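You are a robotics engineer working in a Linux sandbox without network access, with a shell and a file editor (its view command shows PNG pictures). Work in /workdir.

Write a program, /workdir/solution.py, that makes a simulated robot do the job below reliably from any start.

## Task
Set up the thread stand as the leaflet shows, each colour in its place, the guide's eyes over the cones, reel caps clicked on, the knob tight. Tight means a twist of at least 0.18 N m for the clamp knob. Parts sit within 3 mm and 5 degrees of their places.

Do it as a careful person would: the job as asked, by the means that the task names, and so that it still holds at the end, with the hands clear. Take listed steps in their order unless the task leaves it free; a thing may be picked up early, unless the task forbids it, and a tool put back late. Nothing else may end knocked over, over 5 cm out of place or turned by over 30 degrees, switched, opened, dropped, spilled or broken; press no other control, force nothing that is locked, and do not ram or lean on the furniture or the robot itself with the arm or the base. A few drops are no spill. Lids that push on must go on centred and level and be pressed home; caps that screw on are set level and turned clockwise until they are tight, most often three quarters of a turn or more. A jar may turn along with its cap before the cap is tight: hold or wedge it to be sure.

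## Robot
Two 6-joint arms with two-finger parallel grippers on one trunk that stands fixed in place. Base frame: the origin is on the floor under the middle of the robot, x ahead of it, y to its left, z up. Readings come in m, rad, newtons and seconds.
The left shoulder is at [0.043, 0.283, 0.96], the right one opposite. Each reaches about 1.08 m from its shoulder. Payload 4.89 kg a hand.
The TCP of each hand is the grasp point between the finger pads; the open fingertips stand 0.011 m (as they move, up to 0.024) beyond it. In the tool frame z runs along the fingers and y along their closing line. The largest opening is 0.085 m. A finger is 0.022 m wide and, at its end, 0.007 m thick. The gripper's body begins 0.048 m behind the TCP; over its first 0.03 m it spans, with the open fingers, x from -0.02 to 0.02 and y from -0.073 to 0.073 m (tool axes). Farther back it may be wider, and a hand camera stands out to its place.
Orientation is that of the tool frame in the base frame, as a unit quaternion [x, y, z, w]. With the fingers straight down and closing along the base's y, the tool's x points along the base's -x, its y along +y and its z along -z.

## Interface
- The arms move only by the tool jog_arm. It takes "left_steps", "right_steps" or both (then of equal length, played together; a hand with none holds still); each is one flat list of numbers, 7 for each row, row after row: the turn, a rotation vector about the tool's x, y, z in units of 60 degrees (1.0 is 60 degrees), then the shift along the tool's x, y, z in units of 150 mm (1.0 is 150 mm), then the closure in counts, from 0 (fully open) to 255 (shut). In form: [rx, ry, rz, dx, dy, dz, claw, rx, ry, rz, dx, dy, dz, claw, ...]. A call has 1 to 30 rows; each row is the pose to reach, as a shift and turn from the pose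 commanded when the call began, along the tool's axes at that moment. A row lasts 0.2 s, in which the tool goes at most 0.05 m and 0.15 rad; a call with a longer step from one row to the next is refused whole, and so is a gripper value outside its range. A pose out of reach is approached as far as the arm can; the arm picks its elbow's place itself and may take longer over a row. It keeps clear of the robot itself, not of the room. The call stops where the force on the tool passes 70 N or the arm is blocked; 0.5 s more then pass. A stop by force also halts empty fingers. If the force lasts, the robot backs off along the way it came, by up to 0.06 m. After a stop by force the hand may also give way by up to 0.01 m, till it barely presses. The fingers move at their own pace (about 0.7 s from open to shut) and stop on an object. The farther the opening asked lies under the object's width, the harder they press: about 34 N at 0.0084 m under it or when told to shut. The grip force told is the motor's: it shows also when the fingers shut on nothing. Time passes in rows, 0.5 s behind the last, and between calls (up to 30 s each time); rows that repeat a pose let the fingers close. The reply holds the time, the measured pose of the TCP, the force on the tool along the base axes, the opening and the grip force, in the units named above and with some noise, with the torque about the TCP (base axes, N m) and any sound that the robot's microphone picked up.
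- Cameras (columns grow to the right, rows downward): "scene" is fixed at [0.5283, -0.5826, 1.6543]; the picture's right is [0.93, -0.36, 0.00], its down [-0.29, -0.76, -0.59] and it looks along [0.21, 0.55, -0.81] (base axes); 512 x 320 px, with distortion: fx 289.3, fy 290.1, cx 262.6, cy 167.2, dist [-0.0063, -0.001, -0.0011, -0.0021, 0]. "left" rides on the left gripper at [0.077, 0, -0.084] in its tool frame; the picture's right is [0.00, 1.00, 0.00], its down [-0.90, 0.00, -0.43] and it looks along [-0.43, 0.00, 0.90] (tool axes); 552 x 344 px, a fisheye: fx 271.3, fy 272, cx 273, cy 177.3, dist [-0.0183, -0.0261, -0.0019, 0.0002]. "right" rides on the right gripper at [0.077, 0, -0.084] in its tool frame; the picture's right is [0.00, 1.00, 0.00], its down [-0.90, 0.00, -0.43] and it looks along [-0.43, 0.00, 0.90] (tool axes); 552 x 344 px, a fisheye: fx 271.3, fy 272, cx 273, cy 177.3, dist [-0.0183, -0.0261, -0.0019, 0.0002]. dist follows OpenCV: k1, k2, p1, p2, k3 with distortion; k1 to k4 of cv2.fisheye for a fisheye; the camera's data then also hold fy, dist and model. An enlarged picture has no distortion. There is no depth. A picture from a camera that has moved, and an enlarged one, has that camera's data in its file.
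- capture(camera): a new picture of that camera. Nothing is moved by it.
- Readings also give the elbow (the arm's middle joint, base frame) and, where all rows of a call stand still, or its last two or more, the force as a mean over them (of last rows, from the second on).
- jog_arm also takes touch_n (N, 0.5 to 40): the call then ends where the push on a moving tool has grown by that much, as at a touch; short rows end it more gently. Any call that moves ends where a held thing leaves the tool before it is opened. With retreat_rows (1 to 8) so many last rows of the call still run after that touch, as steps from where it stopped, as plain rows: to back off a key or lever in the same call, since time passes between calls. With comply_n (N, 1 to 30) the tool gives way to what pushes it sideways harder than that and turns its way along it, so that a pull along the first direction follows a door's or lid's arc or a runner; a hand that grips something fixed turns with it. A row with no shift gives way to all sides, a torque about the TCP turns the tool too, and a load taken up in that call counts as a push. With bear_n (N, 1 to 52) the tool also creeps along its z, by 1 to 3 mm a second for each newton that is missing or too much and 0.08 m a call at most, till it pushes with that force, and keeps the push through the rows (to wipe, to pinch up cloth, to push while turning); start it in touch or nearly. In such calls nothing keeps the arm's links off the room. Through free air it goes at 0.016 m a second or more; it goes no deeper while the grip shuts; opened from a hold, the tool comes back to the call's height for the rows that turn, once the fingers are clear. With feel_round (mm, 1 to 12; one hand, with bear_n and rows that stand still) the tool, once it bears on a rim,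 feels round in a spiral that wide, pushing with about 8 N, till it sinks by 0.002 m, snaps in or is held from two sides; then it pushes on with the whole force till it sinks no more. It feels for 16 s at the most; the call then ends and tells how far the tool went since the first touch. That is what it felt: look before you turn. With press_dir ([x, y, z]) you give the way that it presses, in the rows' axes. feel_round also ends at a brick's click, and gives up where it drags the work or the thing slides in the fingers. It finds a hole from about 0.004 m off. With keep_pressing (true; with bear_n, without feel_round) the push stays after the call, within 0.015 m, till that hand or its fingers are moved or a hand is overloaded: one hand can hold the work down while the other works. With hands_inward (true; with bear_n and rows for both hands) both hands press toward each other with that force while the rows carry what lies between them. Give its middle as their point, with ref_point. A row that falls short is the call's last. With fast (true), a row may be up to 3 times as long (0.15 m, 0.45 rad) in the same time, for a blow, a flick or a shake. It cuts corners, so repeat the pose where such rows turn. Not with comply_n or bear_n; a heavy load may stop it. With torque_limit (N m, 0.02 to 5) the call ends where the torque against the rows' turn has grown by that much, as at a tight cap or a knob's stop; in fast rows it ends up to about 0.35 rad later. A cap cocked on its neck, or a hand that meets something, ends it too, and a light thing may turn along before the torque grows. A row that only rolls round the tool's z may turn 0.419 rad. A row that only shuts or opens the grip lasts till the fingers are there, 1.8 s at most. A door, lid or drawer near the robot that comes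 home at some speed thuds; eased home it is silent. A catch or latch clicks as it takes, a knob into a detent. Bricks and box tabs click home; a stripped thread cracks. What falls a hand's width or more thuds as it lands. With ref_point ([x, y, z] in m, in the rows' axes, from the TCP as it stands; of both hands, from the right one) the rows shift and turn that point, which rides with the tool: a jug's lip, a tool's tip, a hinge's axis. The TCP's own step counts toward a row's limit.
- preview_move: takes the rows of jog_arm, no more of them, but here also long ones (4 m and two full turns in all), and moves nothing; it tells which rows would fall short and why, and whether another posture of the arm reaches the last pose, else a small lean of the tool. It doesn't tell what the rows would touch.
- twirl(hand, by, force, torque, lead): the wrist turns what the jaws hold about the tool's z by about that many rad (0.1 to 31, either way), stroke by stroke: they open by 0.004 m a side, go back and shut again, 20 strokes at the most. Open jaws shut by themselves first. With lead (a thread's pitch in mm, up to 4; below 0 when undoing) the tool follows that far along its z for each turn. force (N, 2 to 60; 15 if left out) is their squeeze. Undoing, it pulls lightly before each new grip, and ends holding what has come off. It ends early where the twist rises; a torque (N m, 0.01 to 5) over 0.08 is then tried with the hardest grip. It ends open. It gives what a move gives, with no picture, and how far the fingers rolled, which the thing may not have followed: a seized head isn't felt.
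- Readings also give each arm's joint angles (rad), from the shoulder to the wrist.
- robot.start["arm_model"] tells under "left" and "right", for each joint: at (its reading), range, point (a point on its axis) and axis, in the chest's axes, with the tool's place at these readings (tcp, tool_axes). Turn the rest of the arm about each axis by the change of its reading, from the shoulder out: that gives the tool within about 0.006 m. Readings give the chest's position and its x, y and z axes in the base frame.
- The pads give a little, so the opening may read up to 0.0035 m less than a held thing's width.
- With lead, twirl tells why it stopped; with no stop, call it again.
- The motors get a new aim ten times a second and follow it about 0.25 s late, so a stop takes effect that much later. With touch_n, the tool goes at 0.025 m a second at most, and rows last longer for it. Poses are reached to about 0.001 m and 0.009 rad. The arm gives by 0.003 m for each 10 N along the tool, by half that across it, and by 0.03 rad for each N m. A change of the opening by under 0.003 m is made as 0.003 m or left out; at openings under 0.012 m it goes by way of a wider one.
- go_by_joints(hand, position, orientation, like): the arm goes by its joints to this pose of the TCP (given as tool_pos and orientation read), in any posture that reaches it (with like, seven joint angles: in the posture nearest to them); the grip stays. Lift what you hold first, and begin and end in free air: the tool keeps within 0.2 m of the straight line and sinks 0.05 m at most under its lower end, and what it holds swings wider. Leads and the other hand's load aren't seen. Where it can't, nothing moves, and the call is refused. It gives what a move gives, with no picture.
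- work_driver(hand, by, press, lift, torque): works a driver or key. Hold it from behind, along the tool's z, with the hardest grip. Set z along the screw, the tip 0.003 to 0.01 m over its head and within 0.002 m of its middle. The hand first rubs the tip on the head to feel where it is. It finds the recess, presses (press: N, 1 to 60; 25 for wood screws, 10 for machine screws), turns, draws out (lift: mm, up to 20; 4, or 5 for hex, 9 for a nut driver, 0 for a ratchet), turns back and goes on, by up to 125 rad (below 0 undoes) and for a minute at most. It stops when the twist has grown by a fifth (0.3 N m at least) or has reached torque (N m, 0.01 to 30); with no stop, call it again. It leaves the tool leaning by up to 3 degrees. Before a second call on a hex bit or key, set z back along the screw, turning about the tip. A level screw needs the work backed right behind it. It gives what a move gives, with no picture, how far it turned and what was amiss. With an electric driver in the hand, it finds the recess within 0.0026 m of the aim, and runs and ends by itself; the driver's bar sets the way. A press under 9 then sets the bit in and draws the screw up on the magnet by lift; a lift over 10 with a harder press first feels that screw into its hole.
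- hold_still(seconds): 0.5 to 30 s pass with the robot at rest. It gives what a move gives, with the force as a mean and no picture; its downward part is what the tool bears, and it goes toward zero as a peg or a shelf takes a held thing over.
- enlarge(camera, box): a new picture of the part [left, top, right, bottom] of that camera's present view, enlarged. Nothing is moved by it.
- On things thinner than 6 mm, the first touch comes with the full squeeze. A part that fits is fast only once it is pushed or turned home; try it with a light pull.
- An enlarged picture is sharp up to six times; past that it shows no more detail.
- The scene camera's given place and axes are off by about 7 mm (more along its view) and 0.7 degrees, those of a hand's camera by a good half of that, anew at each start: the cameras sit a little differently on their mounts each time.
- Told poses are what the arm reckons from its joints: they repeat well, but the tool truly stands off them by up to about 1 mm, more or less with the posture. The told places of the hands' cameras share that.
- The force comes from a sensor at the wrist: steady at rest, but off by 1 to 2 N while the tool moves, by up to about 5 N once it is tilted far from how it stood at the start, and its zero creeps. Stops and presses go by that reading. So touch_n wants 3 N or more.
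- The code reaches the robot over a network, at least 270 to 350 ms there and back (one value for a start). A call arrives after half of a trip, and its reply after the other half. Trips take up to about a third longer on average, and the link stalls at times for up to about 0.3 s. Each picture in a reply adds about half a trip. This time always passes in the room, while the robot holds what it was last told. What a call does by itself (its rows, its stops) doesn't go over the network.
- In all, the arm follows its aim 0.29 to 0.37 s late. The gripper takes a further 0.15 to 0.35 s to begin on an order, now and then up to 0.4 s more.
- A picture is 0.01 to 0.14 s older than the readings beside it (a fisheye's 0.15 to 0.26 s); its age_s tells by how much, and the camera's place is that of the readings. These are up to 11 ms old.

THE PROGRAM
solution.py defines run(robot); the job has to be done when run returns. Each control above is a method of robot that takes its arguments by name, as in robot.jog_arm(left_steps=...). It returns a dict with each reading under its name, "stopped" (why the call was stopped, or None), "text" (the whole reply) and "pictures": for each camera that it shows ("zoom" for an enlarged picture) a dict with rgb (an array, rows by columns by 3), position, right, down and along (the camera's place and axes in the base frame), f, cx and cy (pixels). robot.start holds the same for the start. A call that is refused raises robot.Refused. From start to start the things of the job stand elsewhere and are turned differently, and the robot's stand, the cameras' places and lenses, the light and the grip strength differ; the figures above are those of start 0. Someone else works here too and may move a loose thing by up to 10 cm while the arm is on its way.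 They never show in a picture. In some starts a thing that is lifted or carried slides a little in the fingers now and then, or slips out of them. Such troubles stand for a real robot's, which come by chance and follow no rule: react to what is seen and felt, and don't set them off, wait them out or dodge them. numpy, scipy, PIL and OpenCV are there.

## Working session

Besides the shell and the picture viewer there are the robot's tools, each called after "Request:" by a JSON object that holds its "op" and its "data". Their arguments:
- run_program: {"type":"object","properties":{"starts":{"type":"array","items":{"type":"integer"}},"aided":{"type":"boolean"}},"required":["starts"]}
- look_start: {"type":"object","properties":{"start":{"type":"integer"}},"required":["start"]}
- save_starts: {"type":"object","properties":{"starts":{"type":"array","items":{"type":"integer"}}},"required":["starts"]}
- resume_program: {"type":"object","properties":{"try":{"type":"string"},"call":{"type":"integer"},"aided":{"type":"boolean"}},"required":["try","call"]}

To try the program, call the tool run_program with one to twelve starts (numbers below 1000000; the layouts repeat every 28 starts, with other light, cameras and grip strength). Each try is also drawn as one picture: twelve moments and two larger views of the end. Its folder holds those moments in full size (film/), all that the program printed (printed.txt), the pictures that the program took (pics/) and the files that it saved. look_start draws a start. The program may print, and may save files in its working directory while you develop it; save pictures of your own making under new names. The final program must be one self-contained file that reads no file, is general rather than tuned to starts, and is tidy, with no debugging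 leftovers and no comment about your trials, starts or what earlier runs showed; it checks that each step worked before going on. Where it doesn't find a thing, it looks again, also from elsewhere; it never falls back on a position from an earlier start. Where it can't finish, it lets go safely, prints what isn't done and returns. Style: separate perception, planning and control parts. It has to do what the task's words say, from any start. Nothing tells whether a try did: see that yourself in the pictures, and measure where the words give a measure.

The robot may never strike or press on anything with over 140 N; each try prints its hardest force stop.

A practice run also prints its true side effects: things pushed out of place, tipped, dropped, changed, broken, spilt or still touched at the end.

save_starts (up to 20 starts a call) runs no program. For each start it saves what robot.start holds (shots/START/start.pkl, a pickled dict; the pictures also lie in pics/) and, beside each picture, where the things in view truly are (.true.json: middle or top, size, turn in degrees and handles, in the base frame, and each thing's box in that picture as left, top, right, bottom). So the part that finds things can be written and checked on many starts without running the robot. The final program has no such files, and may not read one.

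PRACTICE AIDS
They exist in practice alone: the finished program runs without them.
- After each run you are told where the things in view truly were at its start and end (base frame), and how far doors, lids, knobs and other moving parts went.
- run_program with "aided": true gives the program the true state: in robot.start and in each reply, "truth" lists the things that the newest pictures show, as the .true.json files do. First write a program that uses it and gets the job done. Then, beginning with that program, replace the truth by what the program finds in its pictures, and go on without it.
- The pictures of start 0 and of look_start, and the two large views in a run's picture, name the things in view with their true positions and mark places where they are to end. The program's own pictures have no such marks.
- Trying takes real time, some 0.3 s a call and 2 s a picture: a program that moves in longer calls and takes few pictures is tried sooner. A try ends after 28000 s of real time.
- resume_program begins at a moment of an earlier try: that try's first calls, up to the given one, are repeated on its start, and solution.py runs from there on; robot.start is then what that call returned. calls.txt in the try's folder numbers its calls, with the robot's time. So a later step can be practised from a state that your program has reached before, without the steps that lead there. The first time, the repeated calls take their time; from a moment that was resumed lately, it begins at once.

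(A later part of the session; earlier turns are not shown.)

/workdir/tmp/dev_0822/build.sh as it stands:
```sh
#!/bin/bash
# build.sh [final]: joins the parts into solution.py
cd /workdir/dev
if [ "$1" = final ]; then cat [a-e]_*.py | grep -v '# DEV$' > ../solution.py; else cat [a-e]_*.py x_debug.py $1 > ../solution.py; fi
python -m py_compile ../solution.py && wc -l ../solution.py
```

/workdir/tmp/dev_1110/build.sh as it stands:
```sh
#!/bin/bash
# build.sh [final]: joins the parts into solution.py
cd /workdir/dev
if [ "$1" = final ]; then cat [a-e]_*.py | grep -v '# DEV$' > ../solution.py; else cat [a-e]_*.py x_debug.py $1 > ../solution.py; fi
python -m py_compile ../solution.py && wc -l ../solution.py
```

Request:
{"op": "run_program", "data": {"starts": [0,2,5,8,9,14,15,19,27]}}

```text
start 0: the program crashed; ended at 38 s after 14 calls; force stops 0; side effects: none; picture: runs/036_start0/film.png
truly, at the start (base frame, m): thread stand base middle [0.8, 0.034, 0.782], turned -86.0 degrees; cone holder middle [0.802, 0.322, 0.765], turned -60.0 degrees; cone holder middle [0.643, 0.265, 0.765], turned -168.0 degrees; cone holder middle [0.682, 0.366, 0.765], turned -71.0 degrees; red overlock cone middle [0.836, 0.478, 0.796], turned 150.0 degrees; yellow overlock cone middle [0.711, 0.474, 0.796], turned -37.0 degrees; blue overlock cone middle [0.968, 0.331, 0.796], turned 147.0 degrees; green cotton reel middle [0.892, -0.436, 0.767], turned 107.0 degrees; purple cotton reel middle [0.861, -0.333, 0.767], turned 36.0 degrees; pin cushion middle [0.712, -0.306, 0.758], turned -17.0 degrees; guide mast middle [0.848, -0.189, 0.849], turned -104.0 degrees; thread guide middle [0.645, 0.037, 0.747], turned -86.0 degrees; reel cap middle [0.699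, -0.418, 0.748], turned 113.0 degrees; reel cap middle [0.851, -0.277, 0.748], turned 162.0 degrees; clamp knob middle [0.944, -0.088, 0.752], turned -18.0 degrees
truly, at the end (base frame, m): thread stand base middle [0.8, 0.034, 0.782], turned -86.0 degrees; cone holder middle [0.802, 0.322, 0.765], turned -60.0 degrees; cone holder middle [0.643, 0.265, 0.765], turned -168.0 degrees; cone holder middle [0.682, 0.366, 0.765], turned -71.0 degrees; red overlock cone middle [0.836, 0.478, 0.796], turned 150.0 degrees; yellow overlock cone middle [0.711, 0.474, 0.796], turned -37.0 degrees; blue overlock cone middle [0.968, 0.331, 0.796], turned 147.0 degrees; green cotton reel middle [0.892, -0.436, 0.767], turned 107.0 degrees; purple cotton reel middle [0.861, -0.333, 0.767], turned 36.0 degrees; pin cushion middle [0.712, -0.306, 0.758], turned -17.0 degrees; guide mast middle [0.848, -0.189, 0.849], turned -104.0 degrees; thread guide middle [0.645, 0.037, 0.747], turned -86.0 degrees; reel cap middle [0.699, -0.418, 0.748], turned 113.0 degrees; reel cap middle [0.851, -0.277, 0.748], turned 162.0 degrees; clamp knob middle [0.944, -0.088, 0.752], turned -18.0 degrees; mast block middle [0.848, -0.189, 0.756], turned -104.0 degrees
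Traceback (most recent call last):
  File "solution.py", line 2413, in run
    first, *_, last = job.places
    ^^^^^^^^^^^^^^^
ValueError: not enough values to unpack (expected at least 2, got 1)

start 2: the program crashed; ended at 40 s after 14 calls; force stops 0; side effects: none; picture: runs/036_start2/film.png
truly, at the start (base frame, m): thread stand base middle [0.763, 0.014, 0.782], turned 89.0 degrees; cone holder middle [0.705, 0.211, 0.765], turned -135.0 degrees; cone holder middle [0.905, 0.229, 0.765], turned -68.0 degrees; cone holder middle [0.696, 0.352, 0.765], turned 123.0 degrees; red overlock cone middle [0.838, 0.442, 0.796], turned 156.0 degrees; yellow overlock cone middle [0.962, 0.052, 0.796], turned 18.0 degrees; blue overlock cone middle [1.008, 0.245, 0.796], turned 133.0 degrees; green cotton reel middle [0.912, -0.094, 0.767], turned -107.0 degrees; purple cotton reel middle [0.959, -0.18, 0.767], turned -93.0 degrees; pin cushion middle [0.949, -0.435, 0.758], turned 96.0 degrees; guide mast middle [0.867, -0.276, 0.849], turned -100.0 degrees; thread guide middle [0.612, -0.034, 0.747], turned 94.0 degrees; reel cap middle [0.888, -0.405, 0.748], turned 154.0 degrees; reel cap middle [0.787, -0.214, 0.748], turned -114.0 degrees; clamp knob middle [0.741, -0.313, 0.752], turned 16.0 degrees; mast block middle [0.867, -0.276, 0.756], turned -100.0 degrees
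truly, at the end (base frame, m): thread stand base middle [0.763, 0.014, 0.782], turned 89.0 degrees; cone holder middle [0.705, 0.211, 0.765], turned -135.0 degrees; cone holder middle [0.905, 0.229, 0.765], turned -68.0 degrees; cone holder middle [0.696, 0.352, 0.765], turned 123.0 degrees; red overlock cone middle [0.838, 0.442, 0.796], turned 156.0 degrees; yellow overlock cone middle [0.962, 0.052, 0.796], turned 18.0 degrees; blue overlock cone middle [1.008, 0.245, 0.796], turned 133.0 degrees; green cotton reel middle [0.912, -0.094, 0.767], turned -107.0 degrees; purple cotton reel middle [0.959, -0.18, 0.767], turned -93.0 degrees; pin cushion middle [0.949, -0.435, 0.758], turned 96.0 degrees; guide mast middle [0.867, -0.276, 0.849], turned -100.0 degrees; thread guide middle [0.612, -0.034, 0.747], turned 94.0 degrees; reel cap middle [0.888, -0.405, 0.748], turned 154.0 degrees; reel cap middle [0.787, -0.214, 0.748], turned -114.0 degrees; clamp knob middle [0.741, -0.313, 0.752], turned 16.0 degrees; mast block middle [0.867, -0.276, 0.756], turned -100.0 degrees
Traceback (most recent call last):
  File "solution.py", line 2413, in run
    first, *_, last = job.places
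    ^^^^^^^^^^^^^^^
ValueError: not enough values to unpack (expected at least 2, got 1)

start 5: the program crashed; ended at 39 s after 14 calls; force stops 0; side effects: none; picture: runs/036_start5/film.png
truly, at the start (base frame, m): thread stand base middle [0.804, 0.018, 0.782], turned -92.0 degrees; cone holder middle [0.621, 0.332, 0.765], turned 111.0 degrees; cone holder middle [0.758, 0.473, 0.765], turned -175.0 degrees; cone holder middle [0.953, 0.368, 0.765], turned -78.0 degrees; red overlock cone middle [0.806, 0.234, 0.796], turned 59.0 degrees; yellow overlock cone middle [0.715, 0.231, 0.796], turned -80.0 degrees; blue overlock cone middle [0.954, 0.165, 0.796], turned -45.0 degrees; green cotton reel middle [0.971, -0.397, 0.767], turned 173.0 degrees; purple cotton reel middle [0.745, -0.46, 0.767], turned 72.0 degrees; pin cushion middle [0.799, -0.38, 0.758], turned 14.0 degrees; guide mast middle [0.831, -0.263, 0.849], turned -92.0 degrees; thread guide middle [0.625, -0.055, 0.747], turned -89.0 degrees; reel cap middle [0.888, -0.184, 0.748], turned 82.0 degrees; reel cap middle [0.748, -0.234, 0.748], turned -47.0 degrees; clamp knob middle [0.615, -0.483, 0.752], turned -45.0 degrees; mast block middle [0.831, -0.263, 0.756], turned -92.0 degrees
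truly, at the end (base frame, m): thread stand base middle [0.804, 0.018, 0.782], turned -92.0 degrees; cone holder middle [0.621, 0.332, 0.765], turned 111.0 degrees; cone holder middle [0.758, 0.473, 0.765], turned -175.0 degrees; cone holder middle [0.953, 0.368, 0.765], turned -78.0 degrees; red overlock cone middle [0.806, 0.234, 0.796], turned 59.0 degrees; yellow overlock cone middle [0.715, 0.231, 0.796], turned -80.0 degrees; blue overlock cone middle [0.954, 0.165, 0.796], turned -45.0 degrees; green cotton reel middle [0.971, -0.397, 0.767], turned 173.0 degrees; purple cotton reel middle [0.745, -0.46, 0.767], turned 72.0 degrees; pin cushion middle [0.799, -0.38, 0.758], turned 14.0 degrees; guide mast middle [0.831, -0.263, 0.849], turned -92.0 degrees; thread guide middle [0.625, -0.055, 0.747], turned -89.0 degrees; reel cap middle [0.888, -0.184, 0.748], turned 82.0 degrees; reel cap middle [0.748, -0.234, 0.748], turned -47.0 degrees; clamp knob middle [0.615, -0.483, 0.752], turned -45.0 degrees; mast block middle [0.831, -0.263, 0.756], turned -92.0 degrees
Traceback (most recent call last):
  File "solution.py", line 2413, in run
    first, *_, last = job.places
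    ^^^^^^^^^^^^^^^
ValueError: not enough values to unpack (expected at least 2, got 1)

start 8: the program crashed; ended at 39 s after 14 calls; force stops 0; side effects: none; picture: runs/036_start8/film.png
truly, at the start (base frame, m): thread stand base middle [0.85, 0.023, 0.782], turned -176.0 degrees; cone holder middle [0.638, 0.186, 0.765], turned 148.0 degrees; cone holder middle [0.746, 0.2, 0.765], turned -158.0 degrees; cone holder middle [0.955, 0.288, 0.765], turned 106.0 degrees; red overlock cone middle [0.721, 0.314, 0.796], turned 68.0 degrees; yellow overlock cone middle [0.987, 0.411, 0.796], turned -113.0 degrees; blue overlock cone middle [0.845, 0.176, 0.796], turned -53.0 degrees; green cotton reel middle [0.782, -0.419, 0.767], turned 170.0 degrees; purple cotton reel middle [0.742, -0.272, 0.767], turned 169.0 degrees; pin cushion middle [0.706, -0.135, 0.758], turned -101.0 degrees; guide mast middle [0.965, -0.233, 0.849], turned -123.0 degrees; thread guide middle [0.627, 0.025, 0.747], turned -92.0 degrees; reel cap middle [0.676, -0.29, 0.748], turned 172.0 degrees; reel cap middle [0.636, -0.158, 0.748], turned -92.0 degrees; clamp knob middle [0.626, -0.275, 0.752], turned -101.0 degrees
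truly, at the end (base frame, m): thread stand base middle [0.85, 0.023, 0.782], turned -176.0 degrees; cone holder middle [0.638, 0.186, 0.765], turned 148.0 degrees; cone holder middle [0.746, 0.2, 0.765], turned -158.0 degrees; cone holder middle [0.955, 0.288, 0.765], turned 106.0 degrees; red overlock cone middle [0.721, 0.314, 0.796], turned 68.0 degrees; yellow overlock cone middle [0.987, 0.411, 0.796], turned -113.0 degrees; blue overlock cone middle [0.845, 0.176, 0.796], turned -53.0 degrees; green cotton reel middle [0.782, -0.419, 0.767], turned 170.0 degrees; purple cotton reel middle [0.742, -0.272, 0.767], turned 169.0 degrees; pin cushion middle [0.706, -0.135, 0.758], turned -101.0 degrees; guide mast middle [0.965, -0.233, 0.849], turned -123.0 degrees; thread guide middle [0.627, 0.025, 0.747], turned -92.0 degrees; reel cap middle [0.676, -0.29, 0.748], turned 172.0 degrees; reel cap middle [0.636, -0.158, 0.748], turned -92.0 degrees; clamp knob middle [0.626, -0.275, 0.752], turned -101.0 degrees; mast block middle [0.965, -0.233, 0.756], turned -123.0 degrees
Traceback (most recent call last):
  File "solution.py", line 2413, in run
    first, *_, last = job.places
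    ^^^^^^^^^^^^^^^
ValueError: not enough values to unpack (expected at least 2, got 1)

start 9: the program crashed; ended at 39 s after 14 calls; force stops 0; side effects: none; picture: runs/036_start9/film.png
truly, at the start (base frame, m): thread stand base middle [0.817, -0.023, 0.782], turned 92.0 degrees; cone holder middle [0.895, 0.236, 0.765], turned 127.0 degrees; cone holder middle [0.653, 0.165, 0.765], turned -71.0 degrees; cone holder middle [0.661, 0.31, 0.765], turned -137.0 degrees; red overlock cone middle [0.761, 0.369, 0.796], turned -118.0 degrees; yellow overlock cone middle [0.776, 0.484, 0.796], turned -51.0 degrees; blue overlock cone middle [1.049, 0.358, 0.796], turned -167.0 degrees; green cotton reel middle [0.662, -0.451, 0.767], turned -108.0 degrees; purple cotton reel middle [0.973, -0.005, 0.767], turned 168.0 degrees; pin cushion middle [0.916, -0.316, 0.758], turned 23.0 degrees; guide mast middle [0.794, -0.237, 0.849], turned -64.0 degrees; thread guide middle [0.655, -0.143, 0.747], turned 104.0 degrees; reel cap middle [0.661, -0.292, 0.748], turned -121.0 degrees; reel cap middle [0.827, -0.334, 0.748], turned 80.0 degrees; clamp knob middle [0.979, -0.42, 0.752], turned -163.0 degrees; mast block middle [0.794, -0.237, 0.756], turned -64.0 degrees
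truly, at the end (base frame, m): thread stand base middle [0.817, -0.023, 0.782], turned 92.0 degrees; cone holder middle [0.895, 0.236, 0.765], turned 127.0 degrees; cone holder middle [0.653, 0.165, 0.765], turned -71.0 degrees; cone holder middle [0.661, 0.31, 0.765], turned -137.0 degrees; red overlock cone middle [0.761, 0.369, 0.796], turned -118.0 degrees; yellow overlock cone middle [0.776, 0.484, 0.796], turned -51.0 degrees; blue overlock cone middle [1.049, 0.358, 0.796], turned -167.0 degrees; green cotton reel middle [0.662, -0.451, 0.767], turned -108.0 degrees; purple cotton reel middle [0.973, -0.005, 0.767], turned 168.0 degrees; pin cushion middle [0.916, -0.316, 0.758], turned 23.0 degrees; guide mast middle [0.794, -0.237, 0.849], turned -64.0 degrees; thread guide middle [0.655, -0.143, 0.747], turned 104.0 degrees; reel cap middle [0.661, -0.292, 0.748], turned -121.0 degrees; reel cap middle [0.827, -0.334, 0.748], turned 80.0 degrees; clamp knob middle [0.979, -0.42, 0.752], turned -163.0 degrees; mast block middle [0.794, -0.237, 0.756], turned -64.0 degrees
Traceback (most recent call last):
  File "solution.py", line 2413, in run
    first, *_, last = job.places
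    ^^^^^^^^^^^^^^^
ValueError: not enough values to unpack (expected at least 2, got 1)

start 14: the program crashed; ended at 38 s after 14 calls; force stops 0; side effects: none; picture: runs/036_start14/film.png
truly, at the start (base frame, m): thread stand base middle [0.805, 0.159, 0.782], turned -94.0 degrees; cone holder middle [1.034, 0.464, 0.765], turned 118.0 degrees; cone holder middle [0.635, 0.378, 0.765], turned 29.0 degrees; cone holder middle [0.933, 0.363, 0.765], turned 107.0 degrees; red overlock cone middle [0.708, 0.583, 0.796], turned -7.0 degrees; yellow overlock cone middle [0.841, 0.44, 0.796], turned 69.0 degrees; blue overlock cone middle [0.616, 0.288, 0.796], turned 2.0 degrees; green cotton reel middle [0.754, -0.32, 0.767], turned 92.0 degrees; purple cotton reel middle [0.873, -0.036, 0.767], turned 63.0 degrees; pin cushion middle [0.625, -0.124, 0.758], turned 23.0 degrees; guide mast middle [0.76, -0.172, 0.849], turned -61.0 degrees; thread guide middle [0.648, 0.118, 0.747], turned -80.0 degrees; reel cap middle [0.617, -0.319, 0.748], turned -37.0 degrees; reel cap middle [0.769, -0.078, 0.748], turned 39.0 degrees; clamp knob middle [0.879, -0.105, 0.752], turned -39.0 degrees; mast block middle [0.76, -0.172, 0.756], turned -61.0 degrees
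truly, at the end (base frame, m): thread stand base middle [0.805, 0.159, 0.782], turned -94.0 degrees; cone holder middle [1.034, 0.464, 0.765], turned 118.0 degrees; cone holder middle [0.635, 0.378, 0.765], turned 29.0 degrees; cone holder middle [0.933, 0.363, 0.765], turned 107.0 degrees; red overlock cone middle [0.708, 0.583, 0.796], turned -7.0 degrees; yellow overlock cone middle [0.841, 0.44, 0.796], turned 69.0 degrees; blue overlock cone middle [0.616, 0.288, 0.796], turned 2.0 degrees; green cotton reel middle [0.754, -0.32, 0.767], turned 92.0 degrees; purple cotton reel middle [0.873, -0.036, 0.767], turned 63.0 degrees; pin cushion middle [0.625, -0.124, 0.758], turned 23.0 degrees; guide mast middle [0.76, -0.172, 0.849], turned -61.0 degrees; thread guide middle [0.648, 0.118, 0.747], turned -80.0 degrees; reel cap middle [0.617, -0.319, 0.748], turned -37.0 degrees; reel cap middle [0.769, -0.078, 0.748], turned 39.0 degrees; clamp knob middle [0.879, -0.105, 0.752], turned -39.0 degrees; mast block middle [0.76, -0.172, 0.756], turned -61.0 degrees
Traceback (most recent call last):
  File "solution.py", line 2413, in run
    first, *_, last = job.places
    ^^^^^^^^^^^^^^^
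ValueError: not enough values to unpack (expected at least 2, got 1)

start 15: the program crashed; ended at 39 s after 14 calls; force stops 0; side effects: none; picture: runs/036_start15/film.png
truly, at the start (base frame, m): thread stand base middle [0.872, -0.032, 0.782], turned 113.0 degrees; cone holder middle [0.665, 0.092, 0.765], turned -10.0 degrees; cone holder middle [0.949, 0.182, 0.765], turned 76.0 degrees; cone holder middle [0.724, 0.332, 0.765], turned 55.0 degrees; red overlock cone middle [0.62, 0.233, 0.796], turned 6.0 degrees; yellow overlock cone middle [0.762, 0.2, 0.796], turned 8.0 degrees; blue overlock cone middle [0.897, 0.387, 0.796], turned 170.0 degrees; green cotton reel middle [0.708, -0.518, 0.767], turned 89.0 degrees; purple cotton reel middle [0.93, -0.475, 0.767], turned 62.0 degrees; pin cushion middle [0.794, -0.387, 0.758], turned -61.0 degrees; guide mast middle [0.885, -0.356, 0.849], turned -94.0 degrees; thread guide middle [0.672, -0.116, 0.747], turned 77.0 degrees; reel cap middle [0.978, -0.245, 0.748], turned 93.0 degrees; reel cap middle [0.853, -0.499, 0.748], turned 116.0 degrees; clamp knob middle [0.724, -0.261, 0.752], turned -5.0 degrees; mast block middle [0.885, -0.356, 0.756], turned -94.0 degrees
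truly, at the end (base frame, m): thread stand base middle [0.872, -0.032, 0.782], turned 113.0 degrees; cone holder middle [0.665, 0.092, 0.765], turned -10.0 degrees; cone holder middle [0.949, 0.182, 0.765], turned 76.0 degrees; cone holder middle [0.724, 0.332, 0.765], turned 55.0 degrees; red overlock cone middle [0.62, 0.233, 0.796], turned 6.0 degrees; yellow overlock cone middle [0.762, 0.2, 0.796], turned 8.0 degrees; blue overlock cone middle [0.897, 0.387, 0.796], turned 170.0 degrees; green cotton reel middle [0.708, -0.518, 0.767], turned 89.0 degrees; purple cotton reel middle [0.93, -0.475, 0.767], turned 62.0 degrees; pin cushion middle [0.794, -0.387, 0.758], turned -61.0 degrees; guide mast middle [0.885, -0.356, 0.849], turned -94.0 degrees; thread guide middle [0.672, -0.116, 0.747], turned 77.0 degrees; reel cap middle [0.978, -0.245, 0.748], turned 93.0 degrees; reel cap middle [0.853, -0.499, 0.748], turned 116.0 degrees; clamp knob middle [0.724, -0.261, 0.752], turned -5.0 degrees; thread stand leaflet middle [1.132, -0.056, 0.873], turned -95.0 degrees
Traceback (most recent call last):
  File "solution.py", line 2413, in run
    first, *_, last = job.places
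    ^^^^^^^^^^^^^^^
ValueError: not enough values to unpack (expected at least 2, got 1)

start 19: the program crashed; ended at 40 s after 14 calls; force stops 0; side effects: none; picture: runs/036_start19/film.png
truly, at the start (base frame, m): thread stand base middle [0.878, 0.049, 0.782], turned 84.0 degrees; cone holder middle [0.716, 0.487, 0.765], turned 127.0 degrees; cone holder middle [0.977, 0.369, 0.765], turned 155.0 degrees; cone holder middle [0.909, 0.525, 0.765], turned 121.0 degrees; red overlock cone middle [0.883, 0.373, 0.796], turned -15.0 degrees; yellow overlock cone middle [1.066, 0.467, 0.796], turned 92.0 degrees; blue overlock cone middle [0.714, 0.34, 0.796], turned 135.0 degrees; green cotton reel middle [1.014, -0.151, 0.767], turned -24.0 degrees; purple cotton reel middle [0.896, -0.327, 0.767], turned -126.0 degrees; pin cushion middle [0.728, -0.285, 0.758], turned 32.0 degrees; guide mast middle [0.919, -0.216, 0.849], turned -98.0 degrees; thread guide middle [0.726, 0.128, 0.747], turned -90.0 degrees; reel cap middle [0.674, -0.108, 0.748], turned 143.0 degrees; reel cap middle [0.813, -0.214, 0.748], turned 144.0 degrees; clamp knob middle [0.751, -0.203, 0.752], turned -121.0 degrees
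truly, at the end (base frame, m): thread stand base middle [0.878, 0.049, 0.782], turned 84.0 degrees; cone holder middle [0.716, 0.487, 0.765], turned 127.0 degrees; cone holder middle [0.977, 0.369, 0.765], turned 155.0 degrees; cone holder middle [0.909, 0.525, 0.765], turned 121.0 degrees; red overlock cone middle [0.883, 0.373, 0.796], turned -15.0 degrees; yellow overlock cone middle [1.066, 0.467, 0.796], turned 92.0 degrees; blue overlock cone middle [0.714, 0.34, 0.796], turned 135.0 degrees; green cotton reel middle [1.014, -0.151, 0.767], turned -24.0 degrees; purple cotton reel middle [0.896, -0.327, 0.767], turned -126.0 degrees; pin cushion middle [0.728, -0.285, 0.758], turned 32.0 degrees; guide mast middle [0.919, -0.216, 0.849], turned -98.0 degrees; thread guide middle [0.726, 0.128, 0.747], turned -90.0 degrees; reel cap middle [0.674, -0.108, 0.748], turned 143.0 degrees; reel cap middle [0.813, -0.214, 0.748], turned 144.0 degrees; clamp knob middle [0.751, -0.203, 0.752], turned -121.0 degrees; mast block middle [0.919, -0.216, 0.756], turned -98.0 degrees
Traceback (most recent call last):
  File "solution.py", line 2413, in run
    first, *_, last = job.places
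    ^^^^^^^^^^^^^^^
ValueError: not enough values to unpack (expected at least 2, got 1)

start 27: the program crashed; ended at 38 s after 14 calls; force stops 0; side effects: none; picture: runs/036_start27/film.png
truly, at the start (base frame, m): thread stand base middle [0.888, -0.041, 0.782], turned -9.0 degrees; cone holder middle [0.772, 0.121, 0.765], turned 138.0 degrees; cone holder middle [1.071, 0.378, 0.765], turned 5.0 degrees; cone holder middle [0.869, 0.283, 0.765], turned 67.0 degrees; red overlock cone middle [0.726, 0.335, 0.796], turned -15.0 degrees; yellow overlock cone middle [0.812, 0.485, 0.796], turned 173.0 degrees; blue overlock cone middle [0.891, 0.161, 0.796], turned -121.0 degrees; green cotton reel middle [0.695, -0.443, 0.767], turned -14.0 degrees; purple cotton reel middle [0.699, -0.182, 0.767], turned 89.0 degrees; pin cushion middle [0.788, -0.431, 0.758], turned 109.0 degrees; guide mast middle [0.8, -0.257, 0.849], turned -121.0 degrees; thread guide middle [0.668, -0.019, 0.747], turned 80.0 degrees; reel cap middle [0.92, -0.353, 0.748], turned -138.0 degrees; reel cap middle [0.99, -0.378, 0.748], turned -137.0 degrees; clamp knob middle [0.707, -0.342, 0.752], turned -80.0 degrees; mast block middle [0.8, -0.257, 0.756], turned -121.0 degrees
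truly, at the end (base frame, m): thread stand base middle [0.888, -0.041, 0.782], turned -9.0 degrees; cone holder middle [0.772, 0.121, 0.765], turned 138.0 degrees; cone holder middle [1.071, 0.378, 0.765], turned 5.0 degrees; cone holder middle [0.869, 0.283, 0.765], turned 67.0 degrees; red overlock cone middle [0.726, 0.335, 0.796], turned -15.0 degrees; yellow overlock cone middle [0.812, 0.485, 0.796], turned 173.0 degrees; blue overlock cone middle [0.891, 0.161, 0.796], turned -121.0 degrees; green cotton reel middle [0.695, -0.443, 0.767], turned -14.0 degrees; purple cotton reel middle [0.699, -0.182, 0.767], turned 89.0 degrees; pin cushion middle [0.788, -0.431, 0.758], turned 109.0 degrees; guide mast middle [0.8, -0.257, 0.849], turned -121.0 degrees; thread guide middle [0.668, -0.019, 0.747], turned 80.0 degrees; reel cap middle [0.92, -0.353, 0.748], turned -138.0 degrees; reel cap middle [0.99, -0.378, 0.748], turned -137.0 degrees; clamp knob middle [0.707, -0.342, 0.752], turned -80.0 degrees; mast block middle [0.8, -0.257, 0.756], turned -121.0 degrees
Traceback (most recent call last):
  File "solution.py", line 2413, in run
    first, *_, last = job.places
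    ^^^^^^^^^^^^^^^
ValueError: not enough values to unpack (expected at least 2, got 1)
```

```bash
cd /workdir && sed -i 's/        first, \*_, last = job.places/        first, last = job.places[0], job.places[-1]/' dev/e_job.py && dev/build.sh x_exp16.py && python tmp/undefined.py solution.py
```

```text
2478 ../solution.py
undefined []
unused ['run']
```

Request:
{"op": "run_program", "data": {"starts": [0,2,8,9,15,19]}}

```text
start 0: the program ran to its end; ended at 147 s after 57 calls; force stops 0; side effects: none; picture: runs/037_start0/film.png
truly, at the start (base frame, m): thread stand base middle [0.8, 0.034, 0.782], turned -86.0 degrees; cone holder middle [0.802, 0.322, 0.765], turned -60.0 degrees; cone holder middle [0.643, 0.265, 0.765], turned -168.0 degrees; cone holder middle [0.682, 0.366, 0.765], turned -71.0 degrees; red overlock cone middle [0.836, 0.478, 0.796], turned 150.0 degrees; yellow overlock cone middle [0.711, 0.474, 0.796], turned -37.0 degrees; blue overlock cone middle [0.968, 0.331, 0.796], turned 147.0 degrees; green cotton reel middle [0.892, -0.436, 0.767], turned 107.0 degrees; purple cotton reel middle [0.861, -0.333, 0.767], turned 36.0 degrees; pin cushion middle [0.712, -0.306, 0.758], turned -17.0 degrees; guide mast middle [0.848, -0.189, 0.849], turned -104.0 degrees; thread guide middle [0.645, 0.037, 0.747], turned -86.0 degrees; reel cap middle [0.699, -0.418, 0.748], turned 113.0 degrees; reel cap middle [0.851, -0.277, 0.748], turned 162.0 degrees; clamp knob middle [0.944, -0.088, 0.752], turned -18.0 degrees
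truly, at the end (base frame, m): thread stand base middle [0.8, 0.034, 0.782], turned -86.0 degrees; cone holder middle [0.802, 0.322, 0.765], turned -60.0 degrees; cone holder middle [0.643, 0.265, 0.765], turned -168.0 degrees; cone holder middle [0.682, 0.366, 0.765], turned -71.0 degrees; red overlock cone middle [0.836, 0.478, 0.796], turned 150.0 degrees; yellow overlock cone middle [0.711, 0.474, 0.796], turned -37.0 degrees; blue overlock cone middle [0.968, 0.331, 0.796], turned 147.0 degrees; green cotton reel middle [0.892, -0.436, 0.767], turned 107.0 degrees; purple cotton reel middle [0.861, -0.333, 0.767], turned 36.0 degrees; pin cushion middle [0.712, -0.306, 0.758], turned -17.0 degrees; guide mast middle [0.949, 0.053, 0.815], turned -81.0 degrees; thread guide middle [0.645, 0.037, 0.747], turned -86.0 degrees; reel cap middle [0.699, -0.418, 0.748], turned 113.0 degrees; reel cap middle [0.851, -0.277, 0.748], turned 162.0 degrees; clamp knob middle [0.944, -0.088, 0.752], turned -18.0 degrees
mast: the right arm was stopped: dropped on purpose
Stopped: the mast is not to be found. Not done: fit the mast, tighten the knob, straighten the guide.

start 2: the program ran to its end; ended at 128 s after 48 calls; force stops 0; side effects: none; picture: runs/037_start2/film.png
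truly, at the start (base frame, m): thread stand base middle [0.763, 0.014, 0.782], turned 89.0 degrees; cone holder middle [0.705, 0.211, 0.765], turned -135.0 degrees; cone holder middle [0.905, 0.229, 0.765], turned -68.0 degrees; cone holder middle [0.696, 0.352, 0.765], turned 123.0 degrees; red overlock cone middle [0.838, 0.442, 0.796], turned 156.0 degrees; yellow overlock cone middle [0.962, 0.052, 0.796], turned 18.0 degrees; blue overlock cone middle [1.008, 0.245, 0.796], turned 133.0 degrees; green cotton reel middle [0.912, -0.094, 0.767], turned -107.0 degrees; purple cotton reel middle [0.959, -0.18, 0.767], turned -93.0 degrees; pin cushion middle [0.949, -0.435, 0.758], turned 96.0 degrees; guide mast middle [0.867, -0.276, 0.849], turned -100.0 degrees; thread guide middle [0.612, -0.034, 0.747], turned 94.0 degrees; reel cap middle [0.888, -0.405, 0.748], turned 154.0 degrees; reel cap middle [0.787, -0.214, 0.748], turned -114.0 degrees; clamp knob middle [0.741, -0.313, 0.752], turned 16.0 degrees; mast block middle [0.867, -0.276, 0.756], turned -100.0 degrees
truly, at the end (base frame, m): thread stand base middle [0.763, 0.014, 0.782], turned 89.0 degrees; cone holder middle [0.705, 0.211, 0.765], turned -135.0 degrees; cone holder middle [0.905, 0.229, 0.765], turned -68.0 degrees; cone holder middle [0.696, 0.352, 0.765], turned 123.0 degrees; red overlock cone middle [0.838, 0.442, 0.796], turned 156.0 degrees; yellow overlock cone middle [0.962, 0.052, 0.796], turned 18.0 degrees; blue overlock cone middle [1.008, 0.245, 0.796], turned 133.0 degrees; green cotton reel middle [0.912, -0.094, 0.767], turned -107.0 degrees; purple cotton reel middle [0.959, -0.18, 0.767], turned -93.0 degrees; pin cushion middle [0.949, -0.435, 0.758], turned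 96.0 degrees; guide mast middle [0.705, 0.015, 0.857], turned -91.0 degrees; thread guide middle [0.612, -0.034, 0.747], turned 94.0 degrees; reel cap middle [0.888, -0.405, 0.748], turned 154.0 degrees; reel cap middle [0.787, -0.214, 0.748], turned -114.0 degrees; clamp knob middle [0.741, -0.313, 0.752], turned 16.0 degrees
mast: the right arm was stopped: dropped on purpose
The thread stand is set up.

start 8: the program ran to its end; ended at 124 s after 48 calls; force stops 0; side effects: none; picture: runs/037_start8/film.png
truly, at the start (base frame, m): thread stand base middle [0.85, 0.023, 0.782], turned -176.0 degrees; cone holder middle [0.638, 0.186, 0.765], turned 148.0 degrees; cone holder middle [0.746, 0.2, 0.765], turned -158.0 degrees; cone holder middle [0.955, 0.288, 0.765], turned 106.0 degrees; red overlock cone middle [0.721, 0.314, 0.796], turned 68.0 degrees; yellow overlock cone middle [0.987, 0.411, 0.796], turned -113.0 degrees; blue overlock cone middle [0.845, 0.176, 0.796], turned -53.0 degrees; green cotton reel middle [0.782, -0.419, 0.767], turned 170.0 degrees; purple cotton reel middle [0.742, -0.272, 0.767], turned 169.0 degrees; pin cushion middle [0.706, -0.135, 0.758], turned -101.0 degrees; guide mast middle [0.965, -0.233, 0.849], turned -123.0 degrees; thread guide middle [0.627, 0.025, 0.747], turned -92.0 degrees; reel cap middle [0.676, -0.29, 0.748], turned 172.0 degrees; reel cap middle [0.636, -0.158, 0.748], turned -92.0 degrees; clamp knob middle [0.626, -0.275, 0.752], turned -101.0 degrees
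truly, at the end (base frame, m): thread stand base middle [0.85, 0.023, 0.782], turned -176.0 degrees; cone holder middle [0.638, 0.186, 0.765], turned 148.0 degrees; cone holder middle [0.746, 0.2, 0.765], turned -158.0 degrees; cone holder middle [0.955, 0.288, 0.765], turned 106.0 degrees; red overlock cone middle [0.721, 0.314, 0.796], turned 68.0 degrees; yellow overlock cone middle [0.987, 0.411, 0.796], turned -113.0 degrees; blue overlock cone middle [0.845, 0.176, 0.796], turned -53.0 degrees; green cotton reel middle [0.782, -0.419, 0.767], turned 170.0 degrees; purple cotton reel middle [0.742, -0.272, 0.767], turned 169.0 degrees; pin cushion middle [0.706, -0.135, 0.758], turned -101.0 degrees; guide mast middle [0.854, -0.035, 0.857], turned -176.0 degrees; thread guide middle [0.627, 0.025, 0.747], turned -92.0 degrees; reel cap middle [0.676, -0.29, 0.748], turned 172.0 degrees; reel cap middle [0.636, -0.158, 0.748], turned -92.0 degrees; clamp knob middle [0.626, -0.275, 0.752], turned -101.0 degrees
mast: the right arm was stopped: dropped on purpose
The thread stand is set up.

start 9: the program ran to its end; ended at 203 s after 69 calls; force stops 0; side effects: none; picture: runs/037_start9/film.png
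truly, at the start (base frame, m): thread stand base middle [0.817, -0.023, 0.782], turned 92.0 degrees; cone holder middle [0.895, 0.236, 0.765], turned 127.0 degrees; cone holder middle [0.653, 0.165, 0.765], turned -71.0 degrees; cone holder middle [0.661, 0.31, 0.765], turned -137.0 degrees; red overlock cone middle [0.761, 0.369, 0.796], turned -118.0 degrees; yellow overlock cone middle [0.776, 0.484, 0.796], turned -51.0 degrees; blue overlock cone middle [1.049, 0.358, 0.796], turned -167.0 degrees; green cotton reel middle [0.662, -0.451, 0.767], turned -108.0 degrees; purple cotton reel middle [0.973, -0.005, 0.767], turned 168.0 degrees; pin cushion middle [0.916, -0.316, 0.758], turned 23.0 degrees; guide mast middle [0.794, -0.237, 0.849], turned -64.0 degrees; thread guide middle [0.655, -0.143, 0.747], turned 104.0 degrees; reel cap middle [0.661, -0.292, 0.748], turned -121.0 degrees; reel cap middle [0.827, -0.334, 0.748], turned 80.0 degrees; clamp knob middle [0.979, -0.42, 0.752], turned -163.0 degrees; mast block middle [0.794, -0.237, 0.756], turned -64.0 degrees
truly, at the end (base frame, m): thread stand base middle [0.817, -0.023, 0.782], turned 92.0 degrees; cone holder middle [0.895, 0.236, 0.765], turned 127.0 degrees; cone holder middle [0.653, 0.165, 0.765], turned -71.0 degrees; cone holder middle [0.661, 0.31, 0.765], turned -137.0 degrees; red overlock cone middle [0.761, 0.369, 0.796], turned -118.0 degrees; yellow overlock cone middle [0.776, 0.484, 0.796], turned -51.0 degrees; blue overlock cone middle [1.049, 0.358, 0.796], turned -167.0 degrees; green cotton reel middle [0.662, -0.451, 0.767], turned -108.0 degrees; purple cotton reel middle [0.973, -0.005, 0.767], turned 168.0 degrees; pin cushion middle [0.916, -0.316, 0.758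], turned 23.0 degrees; guide mast middle [0.842, -0.122, 0.759], turned -138.0 degrees; thread guide middle [0.655, -0.143, 0.747], turned 104.0 degrees; reel cap middle [0.661, -0.292, 0.748], turned -121.0 degrees; reel cap middle [0.827, -0.334, 0.748], turned 80.0 degrees; clamp knob middle [0.979, -0.42, 0.752], turned -163.0 degrees
mast: the right arm was stopped: dropped on purpose
Stopped: the mast is not to be found. Not done: fit the mast, tighten the knob, straighten the guide.

start 15: the program ran to its end; ended at 374 s after 142 calls; force stops 0; side effects: none; picture: runs/037_start15/film.png
truly, at the start (base frame, m): thread stand base middle [0.872, -0.032, 0.782], turned 113.0 degrees; cone holder middle [0.665, 0.092, 0.765], turned -10.0 degrees; cone holder middle [0.949, 0.182, 0.765], turned 76.0 degrees; cone holder middle [0.724, 0.332, 0.765], turned 55.0 degrees; red overlock cone middle [0.62, 0.233, 0.796], turned 6.0 degrees; yellow overlock cone middle [0.762, 0.2, 0.796], turned 8.0 degrees; blue overlock cone middle [0.897, 0.387, 0.796], turned 170.0 degrees; green cotton reel middle [0.708, -0.518, 0.767], turned 89.0 degrees; purple cotton reel middle [0.93, -0.475, 0.767], turned 62.0 degrees; pin cushion middle [0.794, -0.387, 0.758], turned -61.0 degrees; guide mast middle [0.885, -0.356, 0.849], turned -94.0 degrees; thread guide middle [0.672, -0.116, 0.747], turned 77.0 degrees; reel cap middle [0.978, -0.245, 0.748], turned 93.0 degrees; reel cap middle [0.853, -0.499, 0.748], turned 116.0 degrees; clamp knob middle [0.724, -0.261, 0.752], turned -5.0 degrees; mast block middle [0.885, -0.356, 0.756], turned -94.0 degrees
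truly, at the end (base frame, m): thread stand base middle [0.872, -0.032, 0.782], turned 113.0 degrees; cone holder middle [0.665, 0.092, 0.765], turned -10.0 degrees; cone holder middle [0.949, 0.182, 0.765], turned 76.0 degrees; cone holder middle [0.724, 0.332, 0.765], turned 55.0 degrees; red overlock cone middle [0.62, 0.233, 0.796], turned 6.0 degrees; yellow overlock cone middle [0.762, 0.2, 0.796], turned 8.0 degrees; blue overlock cone middle [0.897, 0.387, 0.796], turned 170.0 degrees; green cotton reel middle [0.708, -0.518, 0.767], turned 89.0 degrees; purple cotton reel middle [0.619, 0.014, 0.767], turned 103.0 degrees; pin cushion middle [0.794, -0.387, 0.758], turned -61.0 degrees; guide mast middle [1.049, -0.39, 0.745], turned -70.0 degrees; thread guide middle [0.672, -0.116, 0.747], turned 77.0 degrees; reel cap middle [0.978, -0.245, 0.748], turned 93.0 degrees; reel cap middle [0.853, -0.499, 0.748], turned 116.0 degrees; clamp knob middle [0.611, -0.276, 0.753], turned 29.0 degrees
mast: the right arm was stopped: dropped on purpose
mast: there is no way to bring the mast to its place
mast: there is no way to bring the mast to its place
mast: there is no way to bring the mast to its place
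mast: there is no way to bring the mast to its place
mast: there is no way to bring the mast to its place
mast: there is no way to bring the mast to its place
mast: there is no way to bring the mast to its place
mast: there is no way to bring the mast to its place
Stopped: the mast could not be fitted. Not done: fit the mast, tighten the knob, straighten the guide.

start 19: the program ran to its end; ended at 291 s after 108 calls; force stops 0; side effects: none; picture: runs/037_start19/film.png
truly, at the start (base frame, m): thread stand base middle [0.878, 0.049, 0.782], turned 84.0 degrees; cone holder middle [0.716, 0.487, 0.765], turned 127.0 degrees; cone holder middle [0.977, 0.369, 0.765], turned 155.0 degrees; cone holder middle [0.909, 0.525, 0.765], turned 121.0 degrees; red overlock cone middle [0.883, 0.373, 0.796], turned -15.0 degrees; yellow overlock cone middle [1.066, 0.467, 0.796], turned 92.0 degrees; blue overlock cone middle [0.714, 0.34, 0.796], turned 135.0 degrees; green cotton reel middle [1.014, -0.151, 0.767], turned -24.0 degrees; purple cotton reel middle [0.896, -0.327, 0.767], turned -126.0 degrees; pin cushion middle [0.728, -0.285, 0.758], turned 32.0 degrees; guide mast middle [0.919, -0.216, 0.849], turned -98.0 degrees; thread guide middle [0.726, 0.128, 0.747], turned -90.0 degrees; reel cap middle [0.674, -0.108, 0.748], turned 143.0 degrees; reel cap middle [0.813, -0.214, 0.748], turned 144.0 degrees; clamp knob middle [0.751, -0.203, 0.752], turned -121.0 degrees
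truly, at the end (base frame, m): thread stand base middle [0.878, 0.049, 0.782], turned 84.0 degrees; cone holder middle [0.716, 0.487, 0.765], turned 127.0 degrees; cone holder middle [0.977, 0.369, 0.765], turned 155.0 degrees; cone holder middle [0.909, 0.525, 0.765], turned 121.0 degrees; red overlock cone middle [0.883, 0.373, 0.796], turned -15.0 degrees; yellow overlock cone middle [1.066, 0.467, 0.796], turned 92.0 degrees; blue overlock cone middle [0.714, 0.34, 0.796], turned 135.0 degrees; green cotton reel middle [1.014, -0.151, 0.767], turned -24.0 degrees; purple cotton reel middle [0.896, -0.327, 0.767], turned -126.0 degrees; pin cushion middle [0.728, -0.285, 0.758], turned 32.0 degrees; guide mast middle [0.82, 0.054, 0.857], turned 84.0 degrees; thread guide middle [0.726, 0.128, 0.747], turned -90.0 degrees; reel cap middle [0.674, -0.108, 0.748], turned 143.0 degrees; reel cap middle [0.813, -0.214, 0.748], turned 144.0 degrees; clamp knob middle [0.751, -0.203, 0.752], turned -121.0 degrees
mast: the right arm was stopped: dropped on purpose
The thread stand is set up.
```

```bash
cd /workdir && for s in 0 9 15 2 8 19; do echo == $s; grep -E "^==|^SAY|SETBACK|^refit|^enter" runs/037_start$s/log.txt | cut -c1-150 | head -24; done; python - <<'EOF'
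import cv2,numpy as np
ims=[]
for s in (0,9,15):
    im=cv2.imread(f'/workdir/runs/037_start{s}/film.png'); ims.append(im[600:,:640])
cv2.imwrite('/workdir/tmp/g.png',np.vstack([np.hstack(ims[:2]),np.hstack([ims[2],ims[2]*0])]))
EOF
```

```text
== 0
SAY calibrated 0.89 [0.7994 0.0325 0.7403] -86.3 [ 3.9  5.7 -4.8 -1.   3.6 -6.4] [-0.3 -0.6  4.1 -3.7 -7.   4.6]
== mast right cost 0.8 Grip(width=0.016, floor=0.148, crossing=0.168, azimuths=(1.5707963267948966, -1.5707963267948966), offset=0.0, cost=0.3, spare=
refit mast sup 0.82 n 108 shift [ 2.   1.7 -0.2] turn [-0.  -0.1 -0.1]
SAY DROP mast share 0.85 [0.8565 0.0356 0.818 ]
SETBACK the right arm was stopped: dropped on purpose
SAY  | sup 0.21 293 [ 0.4  1.9 24.4] tilt 0.5 yaw 0.3
SAY    looked round: base 0.89 missing ['mast']
SAY    looked round: base 0.89 missing ['mast']
SAY    looked round: base 0.89 missing ['mast']
== 9
SAY calibrated 0.92 [ 0.8183 -0.0224  0.7396] 91.6 [-0.1 -4.5 -3.3 -1.8  6.3  2.8] [ 0.6 -3.2  2.4  3.3  6.5  0.5]
== mast right cost 0.0 Grip(width=0.01, floor=0.148, crossing=0.168, azimuths=(0, 3.141592653589793), offset=0.0, cost=0.0, spare=0.016) 0 base
refit mast sup 0.78 n 114 shift [-0.8  1.  -0.3] turn [ 0.  -0.1 -0.9]
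SAY DROP mast share 0.69 [ 0.7621 -0.0349  0.8755]
SETBACK the right arm was stopped: dropped on purpose
SAY  | sup 0.27 249 [-1.4 -0.4 -2.5] tilt 0.7 yaw 3.8
SAY    examined mast sup 0.55 274 [ 0.7856 -0.0565  0.7564] tilt 91
SAY    examined mast sup 0.38 250 [ 0.9873 -0.1956  0.8341] tilt 122
SAY    looked round: base 0.90 missing ['mast']
SAY    looked round: base 0.93 missing ['mast']
SAY    examined mast sup 0.78 239 [ 0.8957 -0.1793  0.7586] tilt 90
SAY    looked round: base 0.93 missing ['mast']
== 15
SAY calibrated 0.92 [ 0.8717 -0.0325  0.7394] 113.1 [-1.3  2.9 -3.5 -2.4  1.2 -4.6] [ 1.3 -1.  -5.6  4.7 -0.2  1.2]
== mast right cost 0.0 Grip(width=0.01, floor=0.148, crossing=0.168, azimuths=(0, 3.141592653589793), offset=0.0, cost=0.0, spare=0.016) 0 base
refit mast sup 0.77 n 114 shift [0.5 0.7 0.1] turn [-0.1 -0.  -0.5]
SAY DROP mast share 0.14 [ 0.8764 -0.3191  0.8761]
SETBACK the right arm was stopped: dropped on purpose
SAY    examined mast sup 0.82 323 [ 0.8302 -0.3207  0.7428] tilt 90
SAY    examined knob sup 0.96 130 [ 0.6114 -0.2875  0.7472] tilt 67
SAY    looked round: base 0.91 missing []
== mast right cost 10.4 Grip(width=0.016, floor=0, crossing=0.16, azimuths=None, offset=0.0, cost=1.1666666666666667, spare=0.016) 0.0 None
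refit mast sup 0.91 n 199 shift [0.  0.3 0.1] turn [-0.  0. -0.]
refit mast sup 0.78 n 101 shift [0.1 0.3 0.2] turn [ 0. -0.  0.]
SAY    examined mast sup 0.86 169 [ 1.1482 -0.3566  0.7412] tilt 92
== mast right cost 0.0 Grip(width=0.03, floor=0.035, crossing=0.048, azimuths=None, offset=0.0, cost=0.0, spare=0.016) 0.0 None
refit purple reel sup 0.99 n 112 shift [-0.7  1.  -0.5] turn [0. 0. 0.]
refit purple reel sup 0.95 n 115 shift [ 0.4 -0.2 -0.6] turn [0. 0. 0.]
enter 0 [0. 0. 0.] height -0.2
SAY staged purple reel r0 tries 0 h -0.2>-0.2
SETBACK there is no way to bring the mast to its place
SAY    looked round: base 0.92 missing []
SETBACK there is no way to bring the mast to its place
SAY    looked round: base 0.93 missing []
SETBACK there is no way to bring the mast to its place
SAY    looked round: base 0.91 missing []
SETBACK there is no way to bring the mast to its place
== 2
SAY calibrated 0.94 [0.7616 0.0145 0.7391] 89.0 [ 1.3 -0.6 10.9 -2.5  5.2 -6.3] [-6.9  1.8  2.9 -5.5  0.6 -1.1]
== mast right cost 0.0 Grip(width=0.01, floor=0.148, crossing=0.168, azimuths=(0, 3.141592653589793), offset=0.0, cost=0.0, spare=0.016) 0 base
refit mast sup 0.86 n 130 shift [0.2 0.2 0.4] turn [ 0.  -0.1  0.2]
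SAY DROP mast share 0.10 [ 0.8664 -0.2754  0.875 ]
SETBACK the right arm was stopped: dropped on purpose
SAY    looked round: base 0.94 missing []
== mast right cost 0.0 Grip(width=0.01, floor=0.148, crossing=0.168, azimuths=(0, 3.141592653589793), offset=0.0, cost=0.0, spare=0.016) 0 base
refit mast sup 0.88 n 130 shift [0.5 0.  0.2] turn [ 0.  -0.1  0.3]
enter 0 [0. 0. 0.] height -0.5
SAY mast r0 tries 0 h -0.5>-0.5 | sup 0.83 133 [0.4 0.3 9.8] tilt 0.9 yaw 1.1
== 8
SAY calibrated 0.90 [0.8511 0.0235 0.7399] -176.2 [ 1.5 -6.1 -4.  -5.1 -1.4 -4.3] [ 1.5 -1.7  2.9 -3.2  3.   4.4]
== mast right cost 0.8 Grip(width=0.01, floor=0.148, crossing=0.168, azimuths=(0, 3.141592653589793), offset=0.0, cost=0.0, spare=0.016) 0 base
refit mast sup 0.81 n 112 shift [ 0.4  1.  -0.2] turn [-0.1 -0.1  0.1]
SAY DROP mast share 0.11 [ 0.9591 -0.2336  0.8756]
SETBACK the right arm was stopped: dropped on purpose
SAY    looked round: base 0.93 missing []
== mast right cost 0.7 Grip(width=0.01, floor=0.148, crossing=0.168, azimuths=(0, 3.141592653589793), offset=0.0, cost=0.0, spare=0.016) 0 base
refit mast sup 0.81 n 112 shift [-0.1  0.6  0.1] turn [ 0.   0.  -0.6]
enter 0 [0. 0. 0.] height -0.4
SAY mast r20 tries 0 h -0.4>-0.4 | sup 0.83 114 [-0.1 -0.3  0.5] tilt 0.5 yaw 0.1
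== 19
SAY calibrated 0.94 [0.8773 0.0494 0.7395] 84.5 [-5.3 -2.3 -4.9  8.4 -1.  -2.6] [ 3.5  3.2  5.3  3.1 -1.1 -7.6]
== mast right cost 0.5 Grip(width=0.01, floor=0.148, crossing=0.168, azimuths=(0, 3.141592653589793), offset=0.0, cost=0.0, spare=0.016) 0 base
refit mast sup 0.89 n 130 shift [0.9 2.7 0.9] turn [-0.   0.   0.6]
SAY DROP mast share 0.62 [0.8191 0.0542 0.8459]
SETBACK the right arm was stopped: dropped on purpose
SAY  | sup 0.25 294 [ 0.2 -0.1 25.9] tilt 0.9 yaw -0.7
SAY    examined mast sup 0.75 329 [ 0.8338 -0.1642  0.7434] tilt 90
SAY    looked round: base 0.90 missing []
== mast right cost 7.5 Grip(width=0.016, floor=0, crossing=0.125, azimuths=None, offset=0.0, cost=0.0, spare=0.016) 0.0 None
refit mast sup 0.90 n 184 shift [ 0.2  0.3 -0.9] turn [ 0.  -0.   0.1]
refit mast sup 0.71 n 131 shift [-0.   0.   1.1] turn [0.  0.  0.1]
SAY    examined mast sup 0.83 330 [ 0.8872 -0.4531  0.743 ] tilt 90
== mast right cost 7.5 Grip(width=0.016, floor=0, crossing=0.125, azimuths=None, offset=0.0, cost=0.0, spare=0.016) 0.0 None
refit mast sup 0.88 n 184 shift [-0.5  0.2 -0.1] turn [ 0.  0. -0.]
refit mast sup 0.65 n 131 shift [ 0.  -0.1  1. ] turn [-0.   0.   0.1]
SAY    examined mast sup 0.83 330 [ 0.887  -0.4527  0.7431] tilt 90
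== mast right cost 7.5 Grip(width=0.016, floor=0, crossing=0.125, azimuths=None, offset=0.0, cost=0.0, spare=0.016) 0.0 None
refit mast sup 0.91 n 184 shift [-0.5  0.1 -0.4] turn [-0.   0.   0.1]
refit mast sup 0.74 n 131 shift [ 1.  -0.2  1. ] turn [-0.   0.   0.1]
SAY    examined mast sup 0.82 346 [ 0.8862 -0.4536  0.7434] tilt 90
== mast right cost 5.2 Grip(width=0.016, floor=0, crossing=0.125, azimuths=None, offset=0.0, cost=0.0, spare=0.016) 0.0 base
refit mast sup 0.94 n 146 shift [ 0.7 -0.  -0.3] turn [0.  0.  0.1]
refit mast sup 0.84 n 143 shift [ 0.2 -0.7  0.6] turn [-0.  0. -0.]
enter 0 [0. 0. 0.] height -1.4
```

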